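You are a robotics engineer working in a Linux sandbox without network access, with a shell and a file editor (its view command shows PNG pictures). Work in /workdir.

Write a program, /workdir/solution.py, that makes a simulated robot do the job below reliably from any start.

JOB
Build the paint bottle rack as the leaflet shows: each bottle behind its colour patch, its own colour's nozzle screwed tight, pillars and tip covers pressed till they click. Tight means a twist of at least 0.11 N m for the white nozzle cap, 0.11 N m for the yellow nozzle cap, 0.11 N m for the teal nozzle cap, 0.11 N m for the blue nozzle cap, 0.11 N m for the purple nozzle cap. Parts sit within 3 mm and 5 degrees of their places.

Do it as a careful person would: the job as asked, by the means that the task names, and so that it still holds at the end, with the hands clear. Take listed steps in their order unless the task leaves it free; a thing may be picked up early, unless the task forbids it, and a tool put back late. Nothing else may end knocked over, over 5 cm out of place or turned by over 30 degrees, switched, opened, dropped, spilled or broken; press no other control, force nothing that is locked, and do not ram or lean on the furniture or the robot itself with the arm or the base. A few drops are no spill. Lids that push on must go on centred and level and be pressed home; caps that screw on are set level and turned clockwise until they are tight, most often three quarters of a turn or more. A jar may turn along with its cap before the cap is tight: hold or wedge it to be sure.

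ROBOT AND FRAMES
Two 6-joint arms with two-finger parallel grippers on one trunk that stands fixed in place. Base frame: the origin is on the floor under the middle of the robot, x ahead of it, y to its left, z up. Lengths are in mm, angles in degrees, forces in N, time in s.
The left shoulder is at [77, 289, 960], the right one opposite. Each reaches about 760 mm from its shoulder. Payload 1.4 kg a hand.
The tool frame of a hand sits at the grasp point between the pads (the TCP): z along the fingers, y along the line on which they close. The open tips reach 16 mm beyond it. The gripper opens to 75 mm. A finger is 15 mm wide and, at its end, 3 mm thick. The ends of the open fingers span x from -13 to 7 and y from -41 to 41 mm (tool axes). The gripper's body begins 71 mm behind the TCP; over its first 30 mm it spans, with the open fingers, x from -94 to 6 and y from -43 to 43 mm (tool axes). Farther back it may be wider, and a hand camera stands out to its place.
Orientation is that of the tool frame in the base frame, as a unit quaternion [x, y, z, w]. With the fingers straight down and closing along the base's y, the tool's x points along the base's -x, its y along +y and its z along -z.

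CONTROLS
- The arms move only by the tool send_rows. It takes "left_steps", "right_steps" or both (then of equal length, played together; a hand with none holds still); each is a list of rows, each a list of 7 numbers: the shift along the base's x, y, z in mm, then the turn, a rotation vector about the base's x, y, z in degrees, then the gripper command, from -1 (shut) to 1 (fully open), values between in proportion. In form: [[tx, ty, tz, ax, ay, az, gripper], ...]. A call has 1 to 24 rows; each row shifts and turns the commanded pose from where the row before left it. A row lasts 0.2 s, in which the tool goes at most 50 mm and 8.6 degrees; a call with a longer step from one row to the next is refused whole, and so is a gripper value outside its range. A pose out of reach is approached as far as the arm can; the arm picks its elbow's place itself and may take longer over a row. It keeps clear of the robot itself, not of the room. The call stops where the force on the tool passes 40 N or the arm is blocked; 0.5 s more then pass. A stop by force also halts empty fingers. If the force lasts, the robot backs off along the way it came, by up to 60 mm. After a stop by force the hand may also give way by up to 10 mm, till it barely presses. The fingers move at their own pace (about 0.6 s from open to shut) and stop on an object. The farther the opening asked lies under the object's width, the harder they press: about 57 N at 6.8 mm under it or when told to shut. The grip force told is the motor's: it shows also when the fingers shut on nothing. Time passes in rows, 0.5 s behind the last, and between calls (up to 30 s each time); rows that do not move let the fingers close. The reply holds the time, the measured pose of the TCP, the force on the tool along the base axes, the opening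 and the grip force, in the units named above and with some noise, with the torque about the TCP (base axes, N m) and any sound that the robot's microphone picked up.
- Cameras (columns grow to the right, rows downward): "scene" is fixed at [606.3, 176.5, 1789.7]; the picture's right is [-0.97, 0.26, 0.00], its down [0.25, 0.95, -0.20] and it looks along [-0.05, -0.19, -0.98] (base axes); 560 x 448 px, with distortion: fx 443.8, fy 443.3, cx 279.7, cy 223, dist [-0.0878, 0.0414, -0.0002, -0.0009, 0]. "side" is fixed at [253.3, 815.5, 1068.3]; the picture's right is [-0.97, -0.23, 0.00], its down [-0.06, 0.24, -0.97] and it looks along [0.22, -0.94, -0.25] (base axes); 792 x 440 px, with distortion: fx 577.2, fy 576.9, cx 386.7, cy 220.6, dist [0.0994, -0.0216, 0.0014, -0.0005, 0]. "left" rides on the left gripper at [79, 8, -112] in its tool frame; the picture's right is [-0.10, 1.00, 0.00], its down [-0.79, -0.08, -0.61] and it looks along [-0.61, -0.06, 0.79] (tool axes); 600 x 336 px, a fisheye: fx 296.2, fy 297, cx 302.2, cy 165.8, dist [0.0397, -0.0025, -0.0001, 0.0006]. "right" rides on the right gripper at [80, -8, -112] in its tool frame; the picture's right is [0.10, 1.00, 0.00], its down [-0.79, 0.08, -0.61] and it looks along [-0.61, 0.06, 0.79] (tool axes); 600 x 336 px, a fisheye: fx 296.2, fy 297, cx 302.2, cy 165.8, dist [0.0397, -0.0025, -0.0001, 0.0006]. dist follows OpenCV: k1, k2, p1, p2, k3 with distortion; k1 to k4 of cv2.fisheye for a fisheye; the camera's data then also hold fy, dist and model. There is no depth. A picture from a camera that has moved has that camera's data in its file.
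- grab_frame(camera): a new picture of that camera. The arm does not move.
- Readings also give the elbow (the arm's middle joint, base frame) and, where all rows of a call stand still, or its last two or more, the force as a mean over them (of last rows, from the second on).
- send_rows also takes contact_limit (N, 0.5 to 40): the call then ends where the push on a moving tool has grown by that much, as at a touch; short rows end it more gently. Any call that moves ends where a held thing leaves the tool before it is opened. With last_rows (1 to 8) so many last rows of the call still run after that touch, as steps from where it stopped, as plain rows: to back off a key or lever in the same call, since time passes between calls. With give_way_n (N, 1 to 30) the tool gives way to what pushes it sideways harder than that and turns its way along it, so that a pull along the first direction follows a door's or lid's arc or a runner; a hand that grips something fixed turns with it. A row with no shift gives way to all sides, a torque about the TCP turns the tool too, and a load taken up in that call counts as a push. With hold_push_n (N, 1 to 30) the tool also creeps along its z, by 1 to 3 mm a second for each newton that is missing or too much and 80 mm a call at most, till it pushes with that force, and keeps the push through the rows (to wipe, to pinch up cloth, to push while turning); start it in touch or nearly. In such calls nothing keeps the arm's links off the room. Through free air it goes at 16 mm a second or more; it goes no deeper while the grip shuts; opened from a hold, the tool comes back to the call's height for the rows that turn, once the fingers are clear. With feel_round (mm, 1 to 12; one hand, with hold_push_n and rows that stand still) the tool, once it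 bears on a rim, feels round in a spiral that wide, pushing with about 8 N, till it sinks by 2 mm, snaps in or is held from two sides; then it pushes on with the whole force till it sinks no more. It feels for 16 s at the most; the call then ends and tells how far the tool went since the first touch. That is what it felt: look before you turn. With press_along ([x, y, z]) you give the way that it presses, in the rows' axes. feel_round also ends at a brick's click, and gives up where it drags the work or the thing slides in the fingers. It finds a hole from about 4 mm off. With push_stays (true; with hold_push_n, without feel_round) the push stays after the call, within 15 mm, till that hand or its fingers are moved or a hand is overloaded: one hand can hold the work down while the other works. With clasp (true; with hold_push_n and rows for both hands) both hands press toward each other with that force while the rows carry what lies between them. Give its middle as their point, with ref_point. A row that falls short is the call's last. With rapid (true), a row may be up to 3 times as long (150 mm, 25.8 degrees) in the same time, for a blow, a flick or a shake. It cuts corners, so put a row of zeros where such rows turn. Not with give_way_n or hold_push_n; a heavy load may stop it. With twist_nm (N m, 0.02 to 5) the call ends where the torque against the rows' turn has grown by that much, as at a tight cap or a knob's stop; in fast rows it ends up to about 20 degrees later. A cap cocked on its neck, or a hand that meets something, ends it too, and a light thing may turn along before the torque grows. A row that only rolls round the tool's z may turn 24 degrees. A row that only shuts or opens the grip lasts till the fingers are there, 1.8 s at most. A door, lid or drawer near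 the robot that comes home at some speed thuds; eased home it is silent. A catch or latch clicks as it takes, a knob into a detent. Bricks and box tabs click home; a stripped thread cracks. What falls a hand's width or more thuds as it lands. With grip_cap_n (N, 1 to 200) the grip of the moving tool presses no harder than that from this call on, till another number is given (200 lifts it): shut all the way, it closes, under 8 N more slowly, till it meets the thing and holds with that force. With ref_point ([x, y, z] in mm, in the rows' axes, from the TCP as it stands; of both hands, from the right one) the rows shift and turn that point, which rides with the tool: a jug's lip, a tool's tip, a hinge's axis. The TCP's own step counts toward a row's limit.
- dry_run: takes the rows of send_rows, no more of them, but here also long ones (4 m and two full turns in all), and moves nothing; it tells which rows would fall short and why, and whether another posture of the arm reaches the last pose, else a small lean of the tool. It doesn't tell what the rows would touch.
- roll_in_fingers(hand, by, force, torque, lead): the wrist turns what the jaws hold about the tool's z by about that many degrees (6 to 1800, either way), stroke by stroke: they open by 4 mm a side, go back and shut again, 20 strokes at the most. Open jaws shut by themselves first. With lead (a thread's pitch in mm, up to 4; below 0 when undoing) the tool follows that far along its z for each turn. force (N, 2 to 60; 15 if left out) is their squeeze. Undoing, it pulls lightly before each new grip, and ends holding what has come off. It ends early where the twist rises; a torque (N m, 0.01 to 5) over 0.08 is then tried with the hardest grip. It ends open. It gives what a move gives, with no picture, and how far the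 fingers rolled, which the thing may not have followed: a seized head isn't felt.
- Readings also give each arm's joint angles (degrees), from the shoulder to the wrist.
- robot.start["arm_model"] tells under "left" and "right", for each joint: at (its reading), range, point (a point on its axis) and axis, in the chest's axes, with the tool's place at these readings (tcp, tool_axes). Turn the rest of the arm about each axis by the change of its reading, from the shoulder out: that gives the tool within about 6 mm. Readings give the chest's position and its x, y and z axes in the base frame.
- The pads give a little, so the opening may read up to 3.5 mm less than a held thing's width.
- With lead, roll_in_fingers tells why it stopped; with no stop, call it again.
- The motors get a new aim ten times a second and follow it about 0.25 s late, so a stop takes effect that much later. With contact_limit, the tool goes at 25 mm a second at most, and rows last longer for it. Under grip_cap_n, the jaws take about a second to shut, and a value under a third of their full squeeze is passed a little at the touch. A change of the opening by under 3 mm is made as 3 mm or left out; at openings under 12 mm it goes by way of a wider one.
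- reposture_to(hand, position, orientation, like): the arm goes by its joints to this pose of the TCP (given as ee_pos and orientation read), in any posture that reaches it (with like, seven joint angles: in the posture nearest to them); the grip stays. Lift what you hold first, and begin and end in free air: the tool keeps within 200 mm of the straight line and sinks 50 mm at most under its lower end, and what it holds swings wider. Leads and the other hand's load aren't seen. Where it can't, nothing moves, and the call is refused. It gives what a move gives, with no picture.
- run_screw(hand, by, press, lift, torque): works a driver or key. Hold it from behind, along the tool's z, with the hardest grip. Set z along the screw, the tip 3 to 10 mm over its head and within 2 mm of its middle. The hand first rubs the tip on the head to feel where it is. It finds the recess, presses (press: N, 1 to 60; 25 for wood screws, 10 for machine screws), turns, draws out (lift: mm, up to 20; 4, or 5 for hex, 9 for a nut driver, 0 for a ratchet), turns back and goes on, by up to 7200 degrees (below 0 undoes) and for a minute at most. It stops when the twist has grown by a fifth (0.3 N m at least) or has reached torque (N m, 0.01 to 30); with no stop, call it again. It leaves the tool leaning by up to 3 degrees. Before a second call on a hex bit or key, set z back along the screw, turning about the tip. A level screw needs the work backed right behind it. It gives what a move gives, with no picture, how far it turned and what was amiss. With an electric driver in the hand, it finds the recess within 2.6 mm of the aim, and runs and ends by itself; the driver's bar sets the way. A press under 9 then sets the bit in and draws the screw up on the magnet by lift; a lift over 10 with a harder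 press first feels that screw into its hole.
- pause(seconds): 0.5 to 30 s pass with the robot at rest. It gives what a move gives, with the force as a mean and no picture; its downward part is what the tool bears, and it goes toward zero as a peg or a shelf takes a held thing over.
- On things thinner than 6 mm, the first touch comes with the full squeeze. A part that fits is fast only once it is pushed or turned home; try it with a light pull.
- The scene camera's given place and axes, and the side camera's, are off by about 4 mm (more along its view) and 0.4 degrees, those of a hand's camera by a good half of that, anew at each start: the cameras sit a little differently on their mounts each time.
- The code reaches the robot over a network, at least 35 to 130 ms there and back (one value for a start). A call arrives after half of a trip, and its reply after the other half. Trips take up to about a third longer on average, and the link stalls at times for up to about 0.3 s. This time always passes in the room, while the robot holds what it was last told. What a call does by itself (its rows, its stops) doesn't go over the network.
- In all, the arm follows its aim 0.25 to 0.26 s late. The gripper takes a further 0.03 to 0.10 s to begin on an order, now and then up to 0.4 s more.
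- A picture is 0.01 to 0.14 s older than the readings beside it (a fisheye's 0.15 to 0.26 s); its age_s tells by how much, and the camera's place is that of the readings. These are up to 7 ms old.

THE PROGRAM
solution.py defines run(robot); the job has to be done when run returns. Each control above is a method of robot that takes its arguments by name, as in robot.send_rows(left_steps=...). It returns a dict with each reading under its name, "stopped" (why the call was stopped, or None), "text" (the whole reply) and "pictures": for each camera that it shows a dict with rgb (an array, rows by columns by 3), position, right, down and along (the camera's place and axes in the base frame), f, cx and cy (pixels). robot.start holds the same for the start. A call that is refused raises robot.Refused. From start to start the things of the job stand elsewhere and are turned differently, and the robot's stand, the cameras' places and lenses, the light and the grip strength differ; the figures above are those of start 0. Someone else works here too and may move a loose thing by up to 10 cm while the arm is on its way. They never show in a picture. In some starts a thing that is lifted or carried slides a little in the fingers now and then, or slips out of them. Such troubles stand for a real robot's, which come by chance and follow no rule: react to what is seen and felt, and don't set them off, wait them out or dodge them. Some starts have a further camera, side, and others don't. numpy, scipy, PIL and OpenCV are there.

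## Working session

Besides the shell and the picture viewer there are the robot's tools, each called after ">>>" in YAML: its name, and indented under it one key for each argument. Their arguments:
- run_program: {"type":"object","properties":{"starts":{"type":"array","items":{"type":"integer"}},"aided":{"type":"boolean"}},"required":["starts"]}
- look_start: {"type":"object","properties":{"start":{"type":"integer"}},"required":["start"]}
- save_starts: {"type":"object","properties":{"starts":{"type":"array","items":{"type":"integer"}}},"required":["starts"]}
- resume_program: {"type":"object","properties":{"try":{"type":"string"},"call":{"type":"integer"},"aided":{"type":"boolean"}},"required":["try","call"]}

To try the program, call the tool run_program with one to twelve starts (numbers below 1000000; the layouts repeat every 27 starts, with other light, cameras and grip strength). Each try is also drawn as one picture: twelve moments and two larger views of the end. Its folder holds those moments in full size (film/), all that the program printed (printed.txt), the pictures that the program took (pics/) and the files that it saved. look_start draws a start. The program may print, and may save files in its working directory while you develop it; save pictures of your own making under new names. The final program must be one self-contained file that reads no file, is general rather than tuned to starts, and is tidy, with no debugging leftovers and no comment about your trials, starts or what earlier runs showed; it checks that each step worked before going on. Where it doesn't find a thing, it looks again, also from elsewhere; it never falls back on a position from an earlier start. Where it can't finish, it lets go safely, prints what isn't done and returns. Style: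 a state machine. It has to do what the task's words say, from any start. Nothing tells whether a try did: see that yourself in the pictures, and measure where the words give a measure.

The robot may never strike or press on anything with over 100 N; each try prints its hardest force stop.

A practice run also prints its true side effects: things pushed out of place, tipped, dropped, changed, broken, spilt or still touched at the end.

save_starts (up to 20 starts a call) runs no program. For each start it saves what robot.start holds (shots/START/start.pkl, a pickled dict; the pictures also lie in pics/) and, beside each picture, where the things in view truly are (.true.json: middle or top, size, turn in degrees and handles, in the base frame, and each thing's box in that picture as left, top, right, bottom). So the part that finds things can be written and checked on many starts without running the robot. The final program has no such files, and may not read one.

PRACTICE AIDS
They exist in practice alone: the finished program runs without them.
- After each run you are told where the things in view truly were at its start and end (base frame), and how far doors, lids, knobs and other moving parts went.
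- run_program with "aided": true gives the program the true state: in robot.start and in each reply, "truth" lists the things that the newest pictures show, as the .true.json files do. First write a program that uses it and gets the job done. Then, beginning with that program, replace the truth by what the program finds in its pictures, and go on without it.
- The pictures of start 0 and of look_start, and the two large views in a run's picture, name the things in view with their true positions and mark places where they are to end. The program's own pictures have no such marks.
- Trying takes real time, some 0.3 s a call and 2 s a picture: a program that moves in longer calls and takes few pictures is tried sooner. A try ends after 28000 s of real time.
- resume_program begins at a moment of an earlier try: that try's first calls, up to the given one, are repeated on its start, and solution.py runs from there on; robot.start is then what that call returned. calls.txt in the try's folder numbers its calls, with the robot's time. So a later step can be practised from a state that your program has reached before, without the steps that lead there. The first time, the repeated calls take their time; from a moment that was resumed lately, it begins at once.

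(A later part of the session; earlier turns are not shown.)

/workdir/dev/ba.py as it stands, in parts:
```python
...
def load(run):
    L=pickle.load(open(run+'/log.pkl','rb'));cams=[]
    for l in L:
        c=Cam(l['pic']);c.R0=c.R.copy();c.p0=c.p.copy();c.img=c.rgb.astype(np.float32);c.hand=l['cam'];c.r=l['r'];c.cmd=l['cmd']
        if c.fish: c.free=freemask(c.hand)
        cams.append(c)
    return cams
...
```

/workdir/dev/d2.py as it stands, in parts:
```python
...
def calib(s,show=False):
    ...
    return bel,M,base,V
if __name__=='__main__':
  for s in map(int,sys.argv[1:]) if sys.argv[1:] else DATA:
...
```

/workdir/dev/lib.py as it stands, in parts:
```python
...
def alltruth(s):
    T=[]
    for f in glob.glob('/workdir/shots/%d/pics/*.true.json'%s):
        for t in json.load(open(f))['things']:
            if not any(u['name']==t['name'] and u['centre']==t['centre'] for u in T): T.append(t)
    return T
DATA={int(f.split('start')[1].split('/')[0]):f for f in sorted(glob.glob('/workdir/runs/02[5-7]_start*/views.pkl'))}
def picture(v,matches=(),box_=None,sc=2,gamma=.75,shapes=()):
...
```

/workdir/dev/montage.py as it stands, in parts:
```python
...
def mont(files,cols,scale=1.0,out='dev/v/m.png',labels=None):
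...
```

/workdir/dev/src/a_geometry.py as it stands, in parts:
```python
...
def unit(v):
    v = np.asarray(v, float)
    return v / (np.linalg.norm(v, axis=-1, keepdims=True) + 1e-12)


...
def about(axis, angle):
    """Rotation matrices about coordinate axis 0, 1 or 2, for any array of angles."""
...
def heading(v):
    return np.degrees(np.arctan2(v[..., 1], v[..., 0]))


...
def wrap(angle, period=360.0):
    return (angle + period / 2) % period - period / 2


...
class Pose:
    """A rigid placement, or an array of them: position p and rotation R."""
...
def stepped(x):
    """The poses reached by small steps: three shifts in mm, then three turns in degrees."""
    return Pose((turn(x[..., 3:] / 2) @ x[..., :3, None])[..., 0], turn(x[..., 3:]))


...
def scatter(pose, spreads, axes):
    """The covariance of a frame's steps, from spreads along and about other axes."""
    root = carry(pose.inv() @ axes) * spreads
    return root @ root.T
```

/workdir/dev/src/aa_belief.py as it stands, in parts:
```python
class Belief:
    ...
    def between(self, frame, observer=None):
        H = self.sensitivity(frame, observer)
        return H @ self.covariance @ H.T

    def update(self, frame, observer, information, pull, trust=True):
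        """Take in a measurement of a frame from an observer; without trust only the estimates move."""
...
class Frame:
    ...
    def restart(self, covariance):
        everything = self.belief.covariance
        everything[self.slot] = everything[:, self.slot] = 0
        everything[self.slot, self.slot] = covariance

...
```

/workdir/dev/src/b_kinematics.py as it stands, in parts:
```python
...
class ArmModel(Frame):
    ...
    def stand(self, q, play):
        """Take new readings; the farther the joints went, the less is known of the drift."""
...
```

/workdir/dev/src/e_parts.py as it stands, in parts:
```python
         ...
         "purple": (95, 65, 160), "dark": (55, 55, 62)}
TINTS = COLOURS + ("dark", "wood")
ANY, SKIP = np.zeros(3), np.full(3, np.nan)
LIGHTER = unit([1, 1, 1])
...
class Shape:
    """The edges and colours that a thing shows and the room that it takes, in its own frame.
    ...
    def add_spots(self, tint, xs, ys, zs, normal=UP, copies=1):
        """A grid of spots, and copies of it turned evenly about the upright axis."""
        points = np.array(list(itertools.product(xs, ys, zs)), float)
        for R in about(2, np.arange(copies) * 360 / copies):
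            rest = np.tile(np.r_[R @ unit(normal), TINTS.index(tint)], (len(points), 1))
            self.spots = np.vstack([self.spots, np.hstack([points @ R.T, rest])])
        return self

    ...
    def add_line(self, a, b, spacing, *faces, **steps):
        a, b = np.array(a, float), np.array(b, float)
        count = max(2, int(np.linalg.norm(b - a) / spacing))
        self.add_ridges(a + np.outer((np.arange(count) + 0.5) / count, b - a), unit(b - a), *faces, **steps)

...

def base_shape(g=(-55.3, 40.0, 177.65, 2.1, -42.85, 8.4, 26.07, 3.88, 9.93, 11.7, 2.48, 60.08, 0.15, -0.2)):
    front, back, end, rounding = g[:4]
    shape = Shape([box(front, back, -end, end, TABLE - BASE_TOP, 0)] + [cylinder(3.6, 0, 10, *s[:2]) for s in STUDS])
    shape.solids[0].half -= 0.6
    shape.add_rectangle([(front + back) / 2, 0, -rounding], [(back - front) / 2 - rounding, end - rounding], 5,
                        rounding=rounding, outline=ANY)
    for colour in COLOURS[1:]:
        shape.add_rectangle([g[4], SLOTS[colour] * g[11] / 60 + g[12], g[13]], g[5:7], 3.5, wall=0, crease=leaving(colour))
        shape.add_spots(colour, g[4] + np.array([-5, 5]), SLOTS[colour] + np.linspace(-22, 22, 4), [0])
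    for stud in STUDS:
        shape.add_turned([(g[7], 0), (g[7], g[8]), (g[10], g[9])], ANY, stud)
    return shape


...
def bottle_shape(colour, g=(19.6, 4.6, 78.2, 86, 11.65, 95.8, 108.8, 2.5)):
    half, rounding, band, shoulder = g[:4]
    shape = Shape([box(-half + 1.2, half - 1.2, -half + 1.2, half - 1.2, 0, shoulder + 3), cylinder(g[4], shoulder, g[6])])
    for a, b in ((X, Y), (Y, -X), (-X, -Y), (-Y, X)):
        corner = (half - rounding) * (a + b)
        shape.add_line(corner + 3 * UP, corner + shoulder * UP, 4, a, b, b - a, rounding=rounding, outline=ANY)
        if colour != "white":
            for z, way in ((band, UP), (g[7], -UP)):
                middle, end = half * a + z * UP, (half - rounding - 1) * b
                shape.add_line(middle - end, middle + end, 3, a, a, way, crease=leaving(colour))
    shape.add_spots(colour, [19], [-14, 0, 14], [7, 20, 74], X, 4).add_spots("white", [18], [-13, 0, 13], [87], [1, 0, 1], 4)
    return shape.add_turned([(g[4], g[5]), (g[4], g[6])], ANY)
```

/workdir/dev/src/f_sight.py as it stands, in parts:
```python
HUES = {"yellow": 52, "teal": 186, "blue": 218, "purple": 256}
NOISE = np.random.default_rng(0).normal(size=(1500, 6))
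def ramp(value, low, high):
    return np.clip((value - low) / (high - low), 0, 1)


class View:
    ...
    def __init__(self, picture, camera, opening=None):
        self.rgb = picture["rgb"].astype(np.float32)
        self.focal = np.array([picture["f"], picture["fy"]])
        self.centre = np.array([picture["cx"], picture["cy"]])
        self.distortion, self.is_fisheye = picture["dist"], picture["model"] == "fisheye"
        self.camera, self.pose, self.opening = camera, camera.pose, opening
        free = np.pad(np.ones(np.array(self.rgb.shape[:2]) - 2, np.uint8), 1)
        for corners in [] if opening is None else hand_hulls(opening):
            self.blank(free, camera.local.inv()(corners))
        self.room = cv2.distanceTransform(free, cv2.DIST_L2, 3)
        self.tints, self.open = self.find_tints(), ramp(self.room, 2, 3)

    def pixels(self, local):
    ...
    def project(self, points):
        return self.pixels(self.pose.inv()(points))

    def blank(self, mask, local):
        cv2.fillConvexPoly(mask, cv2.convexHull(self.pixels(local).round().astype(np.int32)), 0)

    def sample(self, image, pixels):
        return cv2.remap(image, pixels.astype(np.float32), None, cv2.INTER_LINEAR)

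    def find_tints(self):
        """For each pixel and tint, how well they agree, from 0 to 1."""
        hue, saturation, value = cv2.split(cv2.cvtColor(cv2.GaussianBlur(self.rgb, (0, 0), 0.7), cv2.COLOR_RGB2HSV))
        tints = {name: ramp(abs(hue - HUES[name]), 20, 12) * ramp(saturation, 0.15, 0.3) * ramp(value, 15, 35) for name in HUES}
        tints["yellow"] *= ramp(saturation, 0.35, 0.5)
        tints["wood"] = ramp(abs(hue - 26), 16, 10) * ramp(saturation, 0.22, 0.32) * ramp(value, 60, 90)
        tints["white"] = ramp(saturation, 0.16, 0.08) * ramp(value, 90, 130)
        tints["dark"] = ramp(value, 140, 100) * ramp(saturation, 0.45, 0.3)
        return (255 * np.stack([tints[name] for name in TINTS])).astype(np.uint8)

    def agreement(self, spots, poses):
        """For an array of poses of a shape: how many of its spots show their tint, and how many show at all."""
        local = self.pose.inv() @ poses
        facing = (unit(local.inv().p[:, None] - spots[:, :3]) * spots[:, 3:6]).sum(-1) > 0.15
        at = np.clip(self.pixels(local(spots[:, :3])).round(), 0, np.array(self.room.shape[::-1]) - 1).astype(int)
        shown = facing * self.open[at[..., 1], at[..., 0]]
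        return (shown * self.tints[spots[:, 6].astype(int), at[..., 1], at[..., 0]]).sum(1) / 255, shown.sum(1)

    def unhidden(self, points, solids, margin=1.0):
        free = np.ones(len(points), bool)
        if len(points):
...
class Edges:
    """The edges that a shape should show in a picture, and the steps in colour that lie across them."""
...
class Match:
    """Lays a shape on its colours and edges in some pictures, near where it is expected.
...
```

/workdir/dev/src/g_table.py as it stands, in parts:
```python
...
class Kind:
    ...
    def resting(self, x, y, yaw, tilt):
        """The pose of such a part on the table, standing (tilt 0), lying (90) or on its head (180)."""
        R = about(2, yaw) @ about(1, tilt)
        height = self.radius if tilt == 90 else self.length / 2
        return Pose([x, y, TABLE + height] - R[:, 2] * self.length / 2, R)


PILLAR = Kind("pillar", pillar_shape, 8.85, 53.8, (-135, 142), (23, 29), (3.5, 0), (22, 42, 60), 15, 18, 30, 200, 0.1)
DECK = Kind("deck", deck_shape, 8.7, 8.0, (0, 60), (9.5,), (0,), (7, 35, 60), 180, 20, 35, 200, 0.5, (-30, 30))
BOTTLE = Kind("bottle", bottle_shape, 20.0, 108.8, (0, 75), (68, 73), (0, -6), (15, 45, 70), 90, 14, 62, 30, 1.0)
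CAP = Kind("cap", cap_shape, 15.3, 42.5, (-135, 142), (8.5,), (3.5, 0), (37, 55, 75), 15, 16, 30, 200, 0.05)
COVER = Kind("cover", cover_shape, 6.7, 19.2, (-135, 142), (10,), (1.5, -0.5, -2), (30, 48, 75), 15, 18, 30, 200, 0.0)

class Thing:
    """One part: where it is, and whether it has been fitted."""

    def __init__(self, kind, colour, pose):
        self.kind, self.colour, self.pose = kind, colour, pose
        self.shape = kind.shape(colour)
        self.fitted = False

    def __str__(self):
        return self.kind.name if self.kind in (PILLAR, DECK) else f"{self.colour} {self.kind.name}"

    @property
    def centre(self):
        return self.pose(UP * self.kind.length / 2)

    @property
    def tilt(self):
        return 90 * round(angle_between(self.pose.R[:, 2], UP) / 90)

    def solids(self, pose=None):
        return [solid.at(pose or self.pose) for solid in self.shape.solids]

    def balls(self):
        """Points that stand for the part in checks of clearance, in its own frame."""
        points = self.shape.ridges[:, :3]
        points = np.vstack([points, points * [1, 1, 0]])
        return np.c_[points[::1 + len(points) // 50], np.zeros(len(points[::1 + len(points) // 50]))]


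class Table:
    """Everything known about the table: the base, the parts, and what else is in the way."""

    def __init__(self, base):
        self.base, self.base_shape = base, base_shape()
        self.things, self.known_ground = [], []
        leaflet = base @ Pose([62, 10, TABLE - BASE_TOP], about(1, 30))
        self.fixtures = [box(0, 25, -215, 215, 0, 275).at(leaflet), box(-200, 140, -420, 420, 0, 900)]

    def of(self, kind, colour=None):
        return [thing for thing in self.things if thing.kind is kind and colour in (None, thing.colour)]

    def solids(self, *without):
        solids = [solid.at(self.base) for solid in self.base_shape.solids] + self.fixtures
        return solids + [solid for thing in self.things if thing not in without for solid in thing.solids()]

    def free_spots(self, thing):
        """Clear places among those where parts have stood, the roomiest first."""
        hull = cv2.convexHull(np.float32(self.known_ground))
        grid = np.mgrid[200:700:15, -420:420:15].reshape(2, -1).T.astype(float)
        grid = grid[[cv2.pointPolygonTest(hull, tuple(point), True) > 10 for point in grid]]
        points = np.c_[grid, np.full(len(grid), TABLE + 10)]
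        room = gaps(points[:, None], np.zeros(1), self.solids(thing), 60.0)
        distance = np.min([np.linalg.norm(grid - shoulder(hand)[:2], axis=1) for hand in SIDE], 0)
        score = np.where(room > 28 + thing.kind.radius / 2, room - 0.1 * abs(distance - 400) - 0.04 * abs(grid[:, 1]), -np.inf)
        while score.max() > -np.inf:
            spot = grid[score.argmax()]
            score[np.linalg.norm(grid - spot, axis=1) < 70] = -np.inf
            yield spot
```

```bash
cd /workdir; python3 - <<'E'
s=open('dev/src/g_table.py').read()
a=s.index('class Thing:');b=s.index('class Table:')
s=s[:a]+'''class Thing(Frame):
    """One part: where it is, and whether it has been fitted."""

    def __init__(self, belief, kind, colour):
        super().__init__(belief, Pose())
        self.kind, self.colour, self.shape = kind, colour, kind.shape(colour)
        self.known = self.fitted = False

    def __str__(self):
        return f"{self.colour} {self.kind.name}" if self.colour in COLOURS else self.kind.name

    @property
    def centre(self):
        return self.pose(UP * self.kind.length / 2)

    def put(self, pose, spreads, parent=None, axes=None):
        """Believe the part to be at this pose; the spreads are along and about the axes, or else the room's."""
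        self.parent, self.known = parent, True
        self.local = pose if parent is None else parent.pose.inv() @ pose
        covariance = scatter(pose, spreads, axes or Pose(self.centre))
        if self.kind.is_round:
            covariance[5] = covariance[:, 5] = 0
        self.restart(covariance)

    def solids(self):
        pose = self.pose
        return [solid.at(pose) for solid in self.shape.solids]

    def balls(self):
        """Points that stand for the part in checks of clearance, in its own frame."""
        points = self.shape.ridges[:, :3]
        points = np.vstack([points, points * [1, 1, 0]])
        return np.c_[points[::1 + len(points) // 50], np.zeros(len(points[::1 + len(points) // 50]))]


'''+s[b:]
s=s.replace('''        R = about(2, yaw) @ about(1, tilt)
        height = self.radius if tilt == 90 else self.length / 2
        return Pose([x, y, TABLE + height] - R[:, 2] * self.length / 2, R)''','''        x, y, yaw = np.broadcast_arrays(x, y, yaw)
        R = about(2, yaw) @ about(1, tilt)
        height = self.radius if tilt == 90 else self.length / 2
        return Pose(np.stack([x, y, np.full(x.shape, TABLE + height)], -1) - R[..., 2] * self.length / 2, R)''')
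open('dev/src/g_table.py','w').write(s)
E
cat > dev/d3.py <<'E'
import os;os.environ['MODS']='abdefg'
exec(open('/workdir/dev/d2.py').read().replace("'abdef'","'abdefg'").split("if __name__")[0])
KN={'pillar':PILLAR,'deck':DECK,'bottle':BOTTLE,'cap':CAP,'cover':COVER}
def tpose(t):
    k=KN[t['name'].split()[-1]];c=t['centre']
    return (k,'wood',Pose([c[0],c[1],734],about(2,wrap(t['yaw']+90,180)))) if k is DECK else (k,'dark' if k is PILLAR else t['name'].split()[0],k.resting(c[0],c[1],t['yaw'],t['tilt']))
def seeded(s):
    bel,M,base,V=calib(s);T=[]
    for t in alltruth(s):
        k,c,p=tpose(t);th=Thing(bel,k,c);th.put(p,[5,5,0.05,0.05,0.05,2]);T.append(th)
    T.sort(key=lambda t:-t.kind.radius*t.kind.length-1e4*(t.kind is DECK))
    bs=base_shape();bsol=[x.at(base.pose) for x in bs.solids];rec=[]
    for rep in range(2):
      for i,v in enumerate(V):
        if v.d['cam']!='scene': a=v.d['arms'][v.d['cam']];M[v.d['cam']].stand(a['q'],a['play'])
        else: continue
        v.ms=[]
        for th in [base]+T:
            v.pose=v.camera.pose;sh=bs if th is base else th.shape
            sol=[x for o in T if o is not th for x in o.solids()]+(bsol if th is not base else [])
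            m=Match([v],sh,th.pose,bel.between(th,v.camera),sol);ok=m.support>.55 and m.count>10 and m.surprise<25
            if m.expected>=8: v.ms.append((m,ok))
            if ok: bel.update(th,v.camera,m.information,m.pull)
            if rep and m.expected>=8: rec.append(dict(s=s,i=i,name='base' if th is base else str(th),id=([base]+T).index(th),n=m.expected,sup=m.support,sur=m.surprise,swell=m.swell,ok=ok,inf=m.information,pull=m.pull,local=(lambda l:(l.p,l.R))(v.pose.inv()@m.pose@stepped(m.step).inv())))
        v.pose=v.camera.pose
    return bel,M,base,V,T,rec
if __name__=='__main__':
  R=[];C=[];S={}
  for s in DATA:
    t=time.time();bel,M,base,V,T,rec=seeded(s);R+=rec
    S[s]=dict(base=(base.pose.p,base.pose.R),T=[(t.kind.name,t.colour,t.pose.p,t.pose.R) for t in T],V=[(v.pose.p,v.pose.R) for v in V])
    d=np.array([t.centre-tpose(u)[2](UP*t.kind.length/2) for u in alltruth(s) for t in T if np.linalg.norm(t.centre-u['centre'])<15])
    print('   %.0fs'%(time.time()-t),len(d),d.mean(0),d.std(0))
    for i,v in enumerate(V):
        sol=[x for o in T for x in o.solids()]+[x.at(base.pose) for x in base_shape().solids]
        g=base.pose(np.c_[np.mgrid[-200:40:12,-260:260:12].reshape(2,-1).T,np.full(20*44,-22.6)]);g=g[v.unhidden(g,sol,4)];at=v.project(g);at=at[v.sample(v.room,at[None])[0]>4]
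        if len(at)<20: continue
        tab=v.sample(v.rgb,at[None])[0];C.append((s,i,v.d['cam'],'table',tab[::1+len(tab)//60],np.median(tab,0)))
        for th in T:
            sp=th.shape.spots;P=th.pose(sp[:,:3]);f=((unit(v.pose.p-P)*(sp[:,3:6]@th.pose.R.T)).sum(1)>.3)&v.unhidden(P,[x for o in T if o is not th for x in o.solids()]+sol[-5:],2)&(v.sample(v.room,v.project(P)[None])[0]>4)&(sp[:,6]==sp[0,6])
            if f.sum()>3: C.append((s,i,v.d['cam'],str(th),v.sample(v.rgb,v.project(P[f])[None])[0],np.median(tab,0)))
  pickle.dump((R,C,S),open('dev/d3.pkl','wb'))
  for n in sorted({r['name'] for r in R}):
    L=[r for r in R if r['name']==n];print('%-14s n%4d ok %.2f sup %s swell %.2f+-%.2f sur %.1f'%(n,len(L),np.mean([r['ok'] for r in L]),np.percentile([r['sup'] for r in L],[10,50]),np.mean([r['swell'] for r in L if r['ok']]),np.std([r['swell'] for r in L if r['ok']]),np.median([r['sur'] for r in L])))
E
python3 dev/d3.py | grep -v "B0\."
```

```text
   9s 16 [-0.26  0.48  0.  ] [1.35 0.54 0.06]
   9s 16 [-0.43  0.26  0.  ] [0.83 1.52 0.04]
   9s 16 [-0.2  -0.1   0.01] [0.62 0.41 0.04]
   9s 16 [0.01 0.07 0.  ] [0.49 0.71 0.06]
   9s 16 [0.43 0.34 0.  ] [0.31 0.41 0.04]
   9s 16 [-0.06  0.4   0.  ] [0.56 0.33 0.05]
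   8s 16 [-0.05  0.48  0.  ] [0.81 0.71 0.05]
   8s 15 [ 0. -1.  0.] [2.18 2.84 0.05]
   8s 16 [-0.05  0.23  0.  ] [2.85 1.6  0.04]
   9s 16 [-0.16  0.19  0.01] [0.79 0.51 0.04]
   9s 16 [-0.04  0.2   0.  ] [0.37 0.56 0.04]
   9s 16 [-0.37  0.18  0.01] [0.48 0.53 0.04]
   9s 16 [-0.99 -0.15  0.01] [0.47 0.82 0.04]
base           n 342 ok 1.00 sup [0.91 0.96] swell -0.15+-0.07 sur 0.6
blue bottle    n 275 ok 0.94 sup [0.7  0.84] swell -0.04+-0.08 sur 0.1
deck           n 295 ok 0.99 sup [0.67 0.86] swell -0.00+-0.10 sur 0.3
pillar         n1153 ok 0.91 sup [0.65 0.93] swell -0.07+-0.09 sur 0.1
purple bottle  n 246 ok 0.96 sup [0.66 0.8 ] swell -0.04+-0.08 sur 0.0
teal bottle    n 186 ok 0.98 sup [0.67 0.79] swell -0.04+-0.08 sur 0.1
teal cap       n 233 ok 0.96 sup [0.71 0.94] swell -0.18+-0.14 sur 0.1
teal cover     n 210 ok 0.98 sup [0.86 1.  ] swell -0.14+-0.10 sur 0.0
white bottle   n 231 ok 0.88 sup [0.56 0.84] swell 0.01+-0.11 sur 0.2
white cap      n 208 ok 0.90 sup [0.59 0.77] swell 0.06+-0.17 sur 0.1
white cover    n 230 ok 0.97 sup [0.66 0.9 ] swell -0.02+-0.10 sur 0.0
yellow bottle  n 271 ok 0.97 sup [0.7  0.82] swell 0.00+-0.08 sur 0.2
yellow cap     n 241 ok 0.93 sup [0.66 0.84] swell -0.16+-0.14 sur 0.1
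yellow cover   n 239 ok 0.98 sup [0.73 0.88] swell -0.13+-0.10 sur 0.0
```

```bash
cd /workdir; cat > dev/d4.py <<'E'
import pickle,numpy as np,cv2
np.set_printoptions(precision=2,suppress=True,linewidth=200)
R,C,S=pickle.load(open('dev/d3.pkl','rb'))
for cam in ('left','right','scene'):
  for s in sorted({c[0] for c in C}):
    t=np.array([c[5] for c in C if c[0]==s and c[2]==cam and c[3]=='table']);print('%s%d:%s/%d-%d'%(cam[0],s,np.median(t,0).astype(int),t[:,1].min(),t[:,1].max()),end=' ')
  print()
col={'table':(120,160,190),'white':(255,255,255),'yellow':(0,255,255),'teal':(200,200,0),'blue':(255,80,0),'purple':(255,0,160),'pillar':(0,200,0),'deck':(0,60,255)}
ims=[np.zeros((520,520,3),np.uint8) for _ in range(3)]
rng=np.random.default_rng(0)
for k in rng.permutation(len(C)):
    s,i,cam,n,P,t=C[k]
    if cam=='scene' : continue
    n0=n.split()[0];P=P[rng.integers(len(P),size=3)]+3
    L=np.log(P/(t+3));u=L[:,0]-L[:,1];v=L[:,2]-L[:,1];l=L[:,1]
    if t.max()<245:
        for a,b,c in zip(u,v,l):
            cv2.circle(ims[0],(int(330+a*260),int(260-b*200)),0,col[n0],-1)
            if n0 in('white','pillar','table','deck'): cv2.circle(ims[1],(int(260+(b-a)*400),int(120-c*200)),0,col[n0],-1)
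    elif n0 in('white','pillar','table','deck'):
        for a,b,c in zip(u,v,l): cv2.circle(ims[2],(int(260+(b-a)*400),int(120-c*200)),0,col[n0],-1)
for im,(x,y) in zip(ims,((330,260),(260,120),(260,120))): cv2.drawMarker(im,(x,y),(0,0,255),0,20)
cv2.imwrite('dev/v/m.png',np.hstack(ims))
for n in col:
    P=np.vstack([c[4] for c in C if c[3].split()[0]==n]).astype(np.float32);h=cv2.cvtColor(P[None],cv2.COLOR_RGB2HSV)[0]
    print(n,'hue',np.percentile(h[:,0],[5,25,50,75,95]),'sat',np.percentile(h[:,1],[5,25,50,75,95]),'val',np.percentile(h[:,2],[5,25,50,75,95]))
E
python3 dev/d4.py
```

```text
l0:[180 172 160]/124-215 l1:[238 229 213]/190-254 l2:[192 182 172]/159-236 l3:[182 175 162]/152-220 l5:[201 196 187]/157-240 l7:[197 188 176]/167-228 l8:[237 232 220]/167-254 l10:[201 189 175]/165-247 l11:[183 185 176]/156-228 l13:[210 205 194]/145-223 l17:[237 232 221]/188-246 l20:[192 188 179]/155-252 l25:[238 234 227]/203-254 
r0:[168 163 150]/142-192 r1:[181 170 148]/139-202 r2:[166 156 143]/135-189 r3:[170 162 147]/152-201 r5:[168 163 155]/138-210 r7:[210 196 179]/167-245 r8:[195 199 189]/140-254 r10:[141 154 150]/118-187 r11:[190 185 174]/142-231 r13:[138 133 117]/121-178 r17:[178 173 161]/144-238 r20:[157 154 144]/138-201 r25:[182 167 146]/125-217 
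s0:[168 165 151]/165-165 s1:[162 153 136]/153-153 s2:[217 201 180]/200-201 s3:[163 159 151]/159-159 s5:[192 185 168]/185-185 s7:[194 182 169]/177-188 s8:[188 181 164]/179-182 s10:[176 169 154]/169-170 s11:[171 177 176]/175-179 s13:[165 155 136]/154-156 s17:[179 172 159]/172-173 s20:[174 165 151]/165-165 s25:[201 197 182]/195-199 
table hue [ 27.29  36.17  41.    49.59 198.29] sat [0.01 0.06 0.1  0.15 0.21] val [112.13 156.19 187.97 219.27 254.69]
white hue [ 30.29  47.62 186.63 209.29 225.62] sat [0.   0.02 0.06 0.1  0.18] val [ 98.46 138.29 192.24 238.58 255.  ]
yellow hue [42.15 45.63 49.11 52.83 61.81] sat [0.15 0.41 0.58 0.71 0.81] val [ 90.62 127.02 167.23 216.68 253.97]
teal hue [165.37 182.51 188.42 191.57 195.86] sat [0.14 0.39 0.54 0.65 0.77] val [ 66.11  96.69 145.62 204.54 250.12]
blue hue [217.07 220.92 222.83 226.15 244.91] sat [0.07 0.22 0.37 0.53 0.65] val [ 55.76  73.87  94.14 126.24 185.26]
purple hue [217.12 241.36 255.59 267.59 324.8 ] sat [0.09 0.17 0.26 0.39 0.51] val [ 35.86  59.54  86.54 119.67 173.61]
pillar hue [ 35.58 216.44 220.45 223.6  241.13] sat [0.03 0.13 0.2  0.25 0.31] val [ 42.41  63.33  89.43 124.84 187.41]
deck hue [18.12 27.18 30.06 33.03 46.71] sat [0.07 0.19 0.27 0.36 0.42] val [117.34 148.03 175.04 205.66 247.53]
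```

View /workdir/dev/v/m.png

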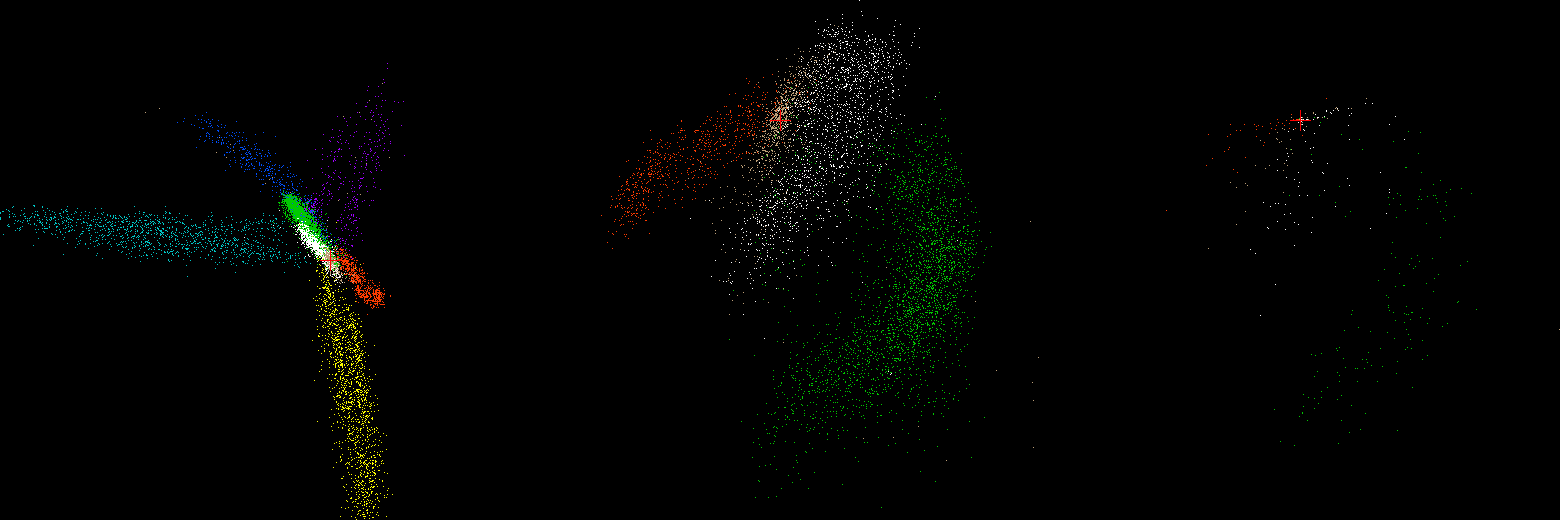

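```bash
cd /workdir; cat > dev/d5.py <<'E'
import pickle,numpy as np,cv2
np.set_printoptions(precision=3,suppress=True,linewidth=200)
R,C,S=pickle.load(open('dev/d3.pkl','rb'))
for s in (0,1,8,10,11):
  for cam in ('left','right'):
    t=np.array([c[5] for c in C if c[0]==s and c[2]==cam and c[3]=='table']);L=np.log(t)
    print(s,cam,' '.join('%d:%.2f/%.2f'%(g,a,b) for g,a,b in zip(t[:,1],L[:,0]-L[:,1],L[:,2]-L[:,1])))
for n in ('yellow','teal','blue','purple','deck','pillar','white'):
    X=np.vstack([np.log((c[4]+3)/(c[5]+3)) for c in C if c[3].split()[0]==n and c[5].max()<245 and c[2]!='scene']);u=X[:,0]-X[:,1];v=X[:,2]-X[:,1];r=np.hypot(u,v);k=r>np.percentile(r,30)
    print(n,np.percentile(np.degrees(np.arctan2(v,u))[k]%360,[2,10,50,90,98]).round(),np.percentile(r,[10,25,50,75,90]))
E
python3 dev/d5.py
```

```text
0 left 177:0.05/-0.08 154:0.06/-0.07 161:0.04/-0.08 154:0.06/-0.08 172:0.05/-0.07 195:0.03/-0.03 215:0.03/-0.03 209:0.03/-0.02 183:0.05/-0.08 172:0.05/-0.06 124:0.06/-0.12 152:0.05/-0.07 173:0.06/-0.08
0 right 161:0.04/-0.07 142:0.03/-0.08 161:0.03/-0.07 175:0.03/-0.08 161:0.03/-0.07 147:0.03/-0.09 144:0.04/-0.12 180:0.04/-0.09 166:0.04/-0.09 165:0.04/-0.10 192:0.02/-0.04 163:0.03/-0.08 164:0.03/-0.05
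1 left 234:0.03/-0.07 192:0.05/-0.12 190:0.05/-0.12 203:0.05/-0.13 229:0.04/-0.08 253:0.00/-0.02 254:0.00/-0.01 251:0.01/-0.05 252:0.01/-0.07 224:0.04/-0.08 244:0.04/-0.12 213:0.05/-0.13 225:0.05/-0.12 240:0.04/-0.09 205:0.05/-0.12
1 right 170:0.06/-0.14 165:0.07/-0.13 159:0.07/-0.13 178:0.07/-0.14 191:0.06/-0.12 139:0.07/-0.13 149:0.07/-0.14 149:0.07/-0.13 166:0.07/-0.13 184:0.07/-0.12 202:0.05/-0.08 174:0.05/-0.07 199:0.05/-0.07 196:0.06/-0.11 158:0.07/-0.13
8 left 238:0.02/-0.04 221:0.02/-0.05 221:0.02/-0.06 232:0.02/-0.05 239:0.03/-0.07 254:-0.00/-0.00 254:-0.00/-0.00 249:0.00/-0.01 209:0.03/-0.07 185:0.04/-0.08 167:0.05/-0.12 236:0.02/-0.05 196:0.03/-0.07
8 right 198:-0.01/-0.09 231:-0.02/-0.07 233:-0.02/-0.06 233:-0.02/-0.06 180:-0.01/-0.10 175:-0.01/-0.10 140:-0.01/-0.12 175:-0.01/-0.10 186:-0.01/-0.11 205:-0.03/-0.07 254:-0.00/-0.00 209:-0.01/-0.10 199:-0.03/-0.04
10 left 189:0.06/-0.08 189:0.06/-0.08 178:0.06/-0.09 198:0.06/-0.08 187:0.06/-0.10 215:0.04/-0.06 247:0.02/-0.05 210:0.04/-0.06 208:0.06/-0.09 168:0.06/-0.09 170:0.08/-0.14 220:0.06/-0.09 165:0.06/-0.10
10 right 182:-0.07/0.01 135:-0.08/0.01 141:-0.08/0.01 162:-0.08/0.00 156:-0.07/-0.04 138:-0.06/-0.04 118:-0.06/-0.06 134:-0.06/-0.06 150:-0.07/-0.03 169:-0.08/0.00 187:-0.09/0.03 160:-0.08/-0.02 154:-0.09/0.02
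11 left 193:-0.03/-0.01 163:-0.01/-0.03 163:-0.01/-0.03 185:-0.01/-0.05 190:-0.00/-0.05 217:-0.03/-0.02 226:-0.04/-0.00 228:-0.03/-0.02 173:-0.00/-0.05 156:-0.01/-0.05 167:0.01/-0.11 190:-0.02/-0.03 163:-0.03/-0.06
11 right 204:0.02/-0.04 192:0.02/-0.05 187:0.02/-0.03 187:0.02/-0.05 183:0.03/-0.07 159:0.04/-0.09 142:0.03/-0.09 152:0.04/-0.09 172:0.03/-0.06 231:0.01/-0.00 189:0.03/-0.05 169:0.02/-0.03
yellow [270. 273. 277. 282. 284.] [0.21  0.402 0.673 0.996 1.22 ]
teal [162. 165. 170. 175. 178.] [0.334 0.515 0.734 0.95  1.154]
blue [105. 110. 119. 126. 129.] [0.202 0.281 0.436 0.611 0.737]
purple [ 65.  70.  77.  96. 105.] [0.171 0.265 0.384 0.57  0.705]
deck [302. 305. 315. 326. 337.] [0.061 0.093 0.154 0.232 0.264]
pillar [108. 113. 117. 121. 126.] [0.071 0.171 0.244 0.29  0.32 ]
white [104. 115. 124. 139. 289.] [0.023 0.045 0.083 0.128 0.169]
```

```bash
cd /workdir; python3 - <<'E'
s=open('dev/src/f_sight.py').read()
s=s.replace('''HUES = {"yellow": 52, "teal": 186, "blue": 218, "purple": 256}''','''HUES = {  # direction and half-width in degrees, and least strength, of a colour's difference from the table's
    "yellow": (277, 14, 0.3), "teal": (170, 18, 0.25), "blue": (121, 14, 0.36), "purple": (77, 19, 0.2), "wood": (316, 22, 0.12)}''')
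a=s.index('    def find_tints');b=s.index('    def agreement')
s=s[:a]+'''    def find_tints(self):
        """For each pixel and tint, how well they agree; colours are taken relative to the table's."""
        logs = np.log(cv2.GaussianBlur(self.rgb, (0, 0), 0.7) + 6)
        at = self.project(np.mgrid[280:620:10, -300:300:10, TABLE:TABLE + 1].reshape(3, -1).T)[None]
        samples = self.sample(logs, at)[0, self.sample(self.open, at)[0] > 0]
        if len(samples) < 50:
            samples = logs[self.open > 0][::20]
        light = samples[samples[:, 1] >= np.percentile(samples[:, 1], 30)]
        warmth = light[:, 0] - light[:, 2]
        ground = np.median(light[warmth >= np.percentile(warmth, 40)], 0)
        red, green, blue = cv2.split(logs - ground)
        strength, hue = cv2.cartToPolar(red - green, blue - green, angleInDegrees=True)
        tints = {name: ramp(abs(hue - way), width + 5, width - 3) * ramp(strength, 0.7 * least, 1.3 * least)
                 for name, (way, width, least) in HUES.items()}
        coolness = blue - red - 0.12 * green
        tints["dark"] = ramp(coolness, 0.1, 0.25) * ramp(coolness + 0.4 * green, 0.35, 0.2) * ramp(abs(hue - 118), 45, 30)
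        tints["white"] = ramp(coolness, 0.04, 0.1) * ramp(green - 1.5 * coolness, -0.85, -0.6) * ramp(strength, 0.3, 0.22)
        return (255 * np.stack([tints[name] for name in TINTS])).astype(np.uint8)

'''+s[b:]
s=s.replace("        self.tints, self.open = self.find_tints(), ramp(self.room, 2, 3)\n","        self.open = ramp(self.room, 2, 3)\n        self.tints = self.find_tints()\n")
open('dev/src/f_sight.py','w').write(s)
E
cat > dev/d6.py <<'E'
exec(open('/workdir/dev/d3.py').read().rsplit("if __name__",1)[0])
ims=[];L=[]
PAL=np.array([(255,255,255),(0,255,255),(200,200,0),(255,60,0),(255,0,160),(0,160,0),(0,60,200)])
for a in sys.argv[1:]:
    s,ii=a.split(':');bel,M,base,V=calib(int(s))
    for i in map(int,ii.split(',')):
        v=V[i];t=v.find_tints()/255.;ims+=[v.rgb[:250,:,::-1].astype(np.uint8),(np.clip(np.einsum('khw,kc->hwc',t,PAL),0,255)*v.open[...,None]).astype(np.uint8)[:250]];L+=[a,'']
mont(ims,4,.66,'dev/v/m.png',L)
E
python3 dev/d6.py 0:1,8,9,11,18 10:6,10,22,0 8:9,11,18 >/dev/null
```

```text
(no output)
```

View /workdir/dev/v/m.png

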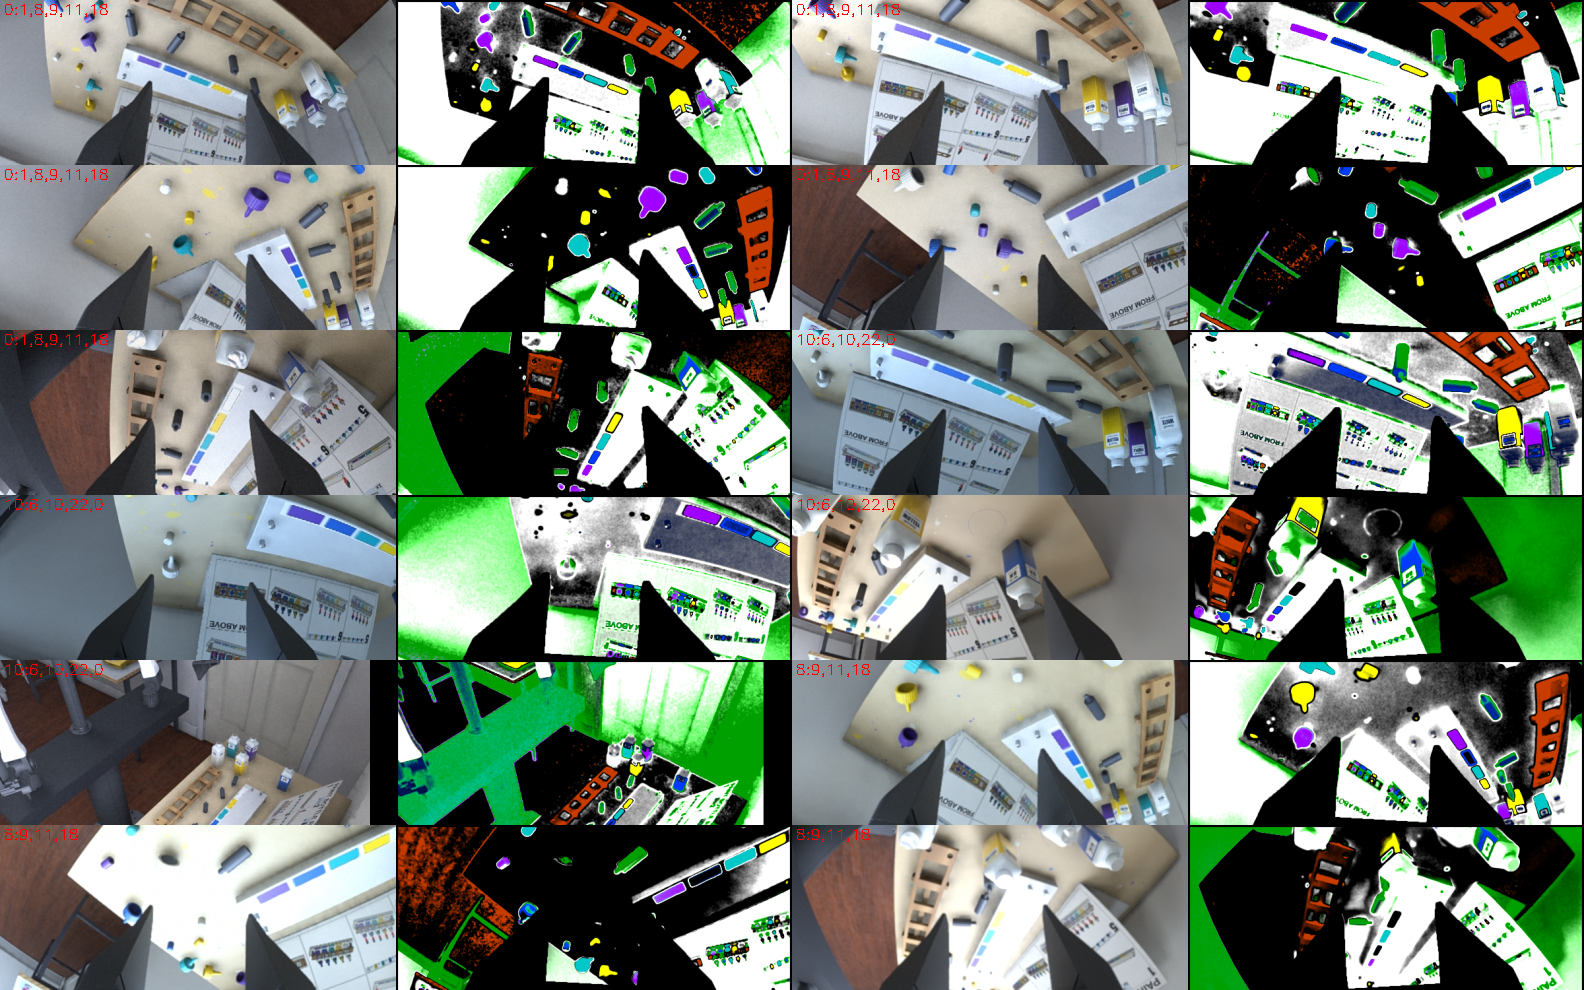

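```bash
cd /workdir; python3 - <<'E'
s=open('dev/src/f_sight.py').read()
s=s.replace('"blue": (121, 14, 0.36)','"blue": (121, 14, 0.3)')
s=s.replace('''        tints["white"] = ramp(coolness, 0.04, 0.1) * ramp(green - 1.5 * coolness, -0.85, -0.6) * ramp(strength, 0.3, 0.22)
''','''        coded = np.clip(128 + 300 * coolness * self.open, 0, 255).astype(np.uint8)
        light = ramp(green - 1.5 * coolness, -0.95, -0.7) * ramp(strength, 0.36, 0.26)
        tints["white"] = ramp(coolness - (cv2.medianBlur(coded, 61) - 128.0) / 300, 0.02, 0.08) * light
        tints["pale"] = ramp(coolness, 0.04, 0.12) * light
''')
s=s.replace('''    def sample(self, image''','''    def mask_out(self, solids):
        """Leave what these solids cover out of the tally of tints."""
        mask, back = (self.room > 2.5).astype(np.uint8), self.pose.inv()
        for solid in solids:
            corners = back(solid.corners())
            if corners[:, 2].min() > 10:
                self.blank(mask, corners)
        self.open = cv2.erode(mask, np.ones((3, 3)))

    def sample(self, image''')
s=s.replace("self.open = ramp(self.room, 2, 3)","self.mask_out([])")
s=s.replace("shown = facing * self.open[at[..., 1], at[..., 0]]","shown = facing * self.open[at[..., 1], at[..., 0]].astype(np.float32)")
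s=s.replace(".sum(-1) > 0.15\n",".sum(-1) > 0.15\n        facing |= ~spots[:, 3:6].any(1)\n")
open('dev/src/f_sight.py','w').write(s)
s=open('dev/src/e_parts.py').read()
s=s.replace('("dark", "wood")','("dark", "wood", "pale")')
s=s.replace('''    shape.add_spots(colour, [19], [-14, 0, 14], [7, 20, 74], X, 4).add_spots("white", [18]''','''    shape.add_spots("pale" if colour == "white" else colour, [19], [-14, 0, 14], [7, 20, 74], X, 4).add_spots("pale", [18]''')
s=s.replace("def base_shape(g=","def base_shape(colour=None, g=")
s+='''

def leaflet_shape(colour=None, g=(205, 268, 30, 1.0, 0.0)):
    half, height, lean, foot = g[:4]
    sheet = Pose([0, 0, foot], about(1, lean))
    shape = Shape([box(0, 6, -half, half, 0, height).at(sheet), box(40, 140, -half, half, 0, 60)])
    corners = sheet([[0, -half, height], [0, -half, 0], [0, half, 0], [0, half, height]])
    for a, b, out in zip(corners, corners[1:], (-Y, -sheet.R[:, 2], Y)):
        shape.add_line(a, b, 8, -sheet.R[:, 0], -sheet.R[:, 0], out, crease=ANY)
    return shape


def fingers_shape(opening, g=(FINGER_EDGE, 0.0, 0.0, 0.0, 0.0)):
    shape = Shape([])
    for side, (tip, root) in itertools.product((Y, -Y), zip(FINGER[:8], FINGER[1:])):
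        outer = [[g[0], 0, z] + side * (opening / 2 + thick + g[1] + g[2] * z / 20) for z, _, thick in (tip, root)]
        inner = [[back + g[3] + g[4] * z / 20, 0, z] + side * opening / 2 for z, back, _ in (tip, root)]
        shape.add_line(*outer, 2.5, X, X, side, crease=LIGHTER)
        shape.add_line(*inner, 2.5, -side, -side, -X, crease=LIGHTER)
    return shape
'''
open('dev/src/e_parts.py','w').write(s)
E
cat > dev/d7.py <<'E'
exec(open('/workdir/dev/d3.py').read().rsplit("if __name__",1)[0])
ims=[];L=[]
for a in sys.argv[1:]:
    s,ii=a.split(':');bel,M,base,V=calib(int(s));p=base.pose@Pose([83,16,-22.6])
    vs=[v for v in V if v.opening]
    m=Match(vs,leaflet_shape(),p,scatter(p,[6,10,0,0,0,3],p),[x.at(base.pose) for x in base_shape().solids]);print('LEAF',base.pose.inv()(m.pose.p),heading(m.pose.R[:,0])-heading(base.pose.R[:,0]),m.support,m.surprise)
    for i in map(int,ii.split(',')):
        v=V[i];tool=v.pose@v.camera.local.inv();im=picture(v,shapes=[(leaflet_shape(),m.pose)]);e=Edges(v,fingers_shape(75),tool,[],1,True)
        for u in e.at: cv2.circle(im,tuple(((u+.5)*2-.5).round().astype(int)),1,(0,0,255),-1)
        ims.append(im)
mont(ims,2,.66,'dev/v/m.png')
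cv2.imwrite('dev/v/m2.png',cv2.resize(ims[0][200:480,250:900],None,fx=2,fy=2))
E
python3 dev/d7.py 0:9,6 8:6,9  2: 2>&1 | grep -v "B0\."
```

```text
LEAF [ 81.95  16.66 -22.6 ] 1.1148761293530947 0.40480708412397215 0.1729584276776287
LEAF [ 86.79  15.43 -22.6 ] -0.1304759448145522 0.28502705953096813 0.4040169909038419
LEAF [ 76.39  17.36 -22.6 ] -3.352590233774026 0.326265389876881 2.489483300563409
Traceback (most recent call last):
  File "/workdir/dev/d7.py", line 7, in <module>
    for i in map(int,ii.split(',')):
             ~~~^^^^^^^^^^^^^^^^^^^
ValueError: invalid literal for int() with base 10: ''
```

```bash
cd /workdir; python3 dev/d7.py 0:9,6 8:6,9 >/dev/null; python3 -c "
import cv2,numpy as np
a=cv2.imread('dev/v/m.png');b=cv2.imread('dev/v/m2.png');cv2.imwrite('dev/v/m.png',np.vstack([a,np.pad(b,((0,0),(0,a.shape[1]-b.shape[1]),(0,0)))]))"
```

```text
(no output)
```

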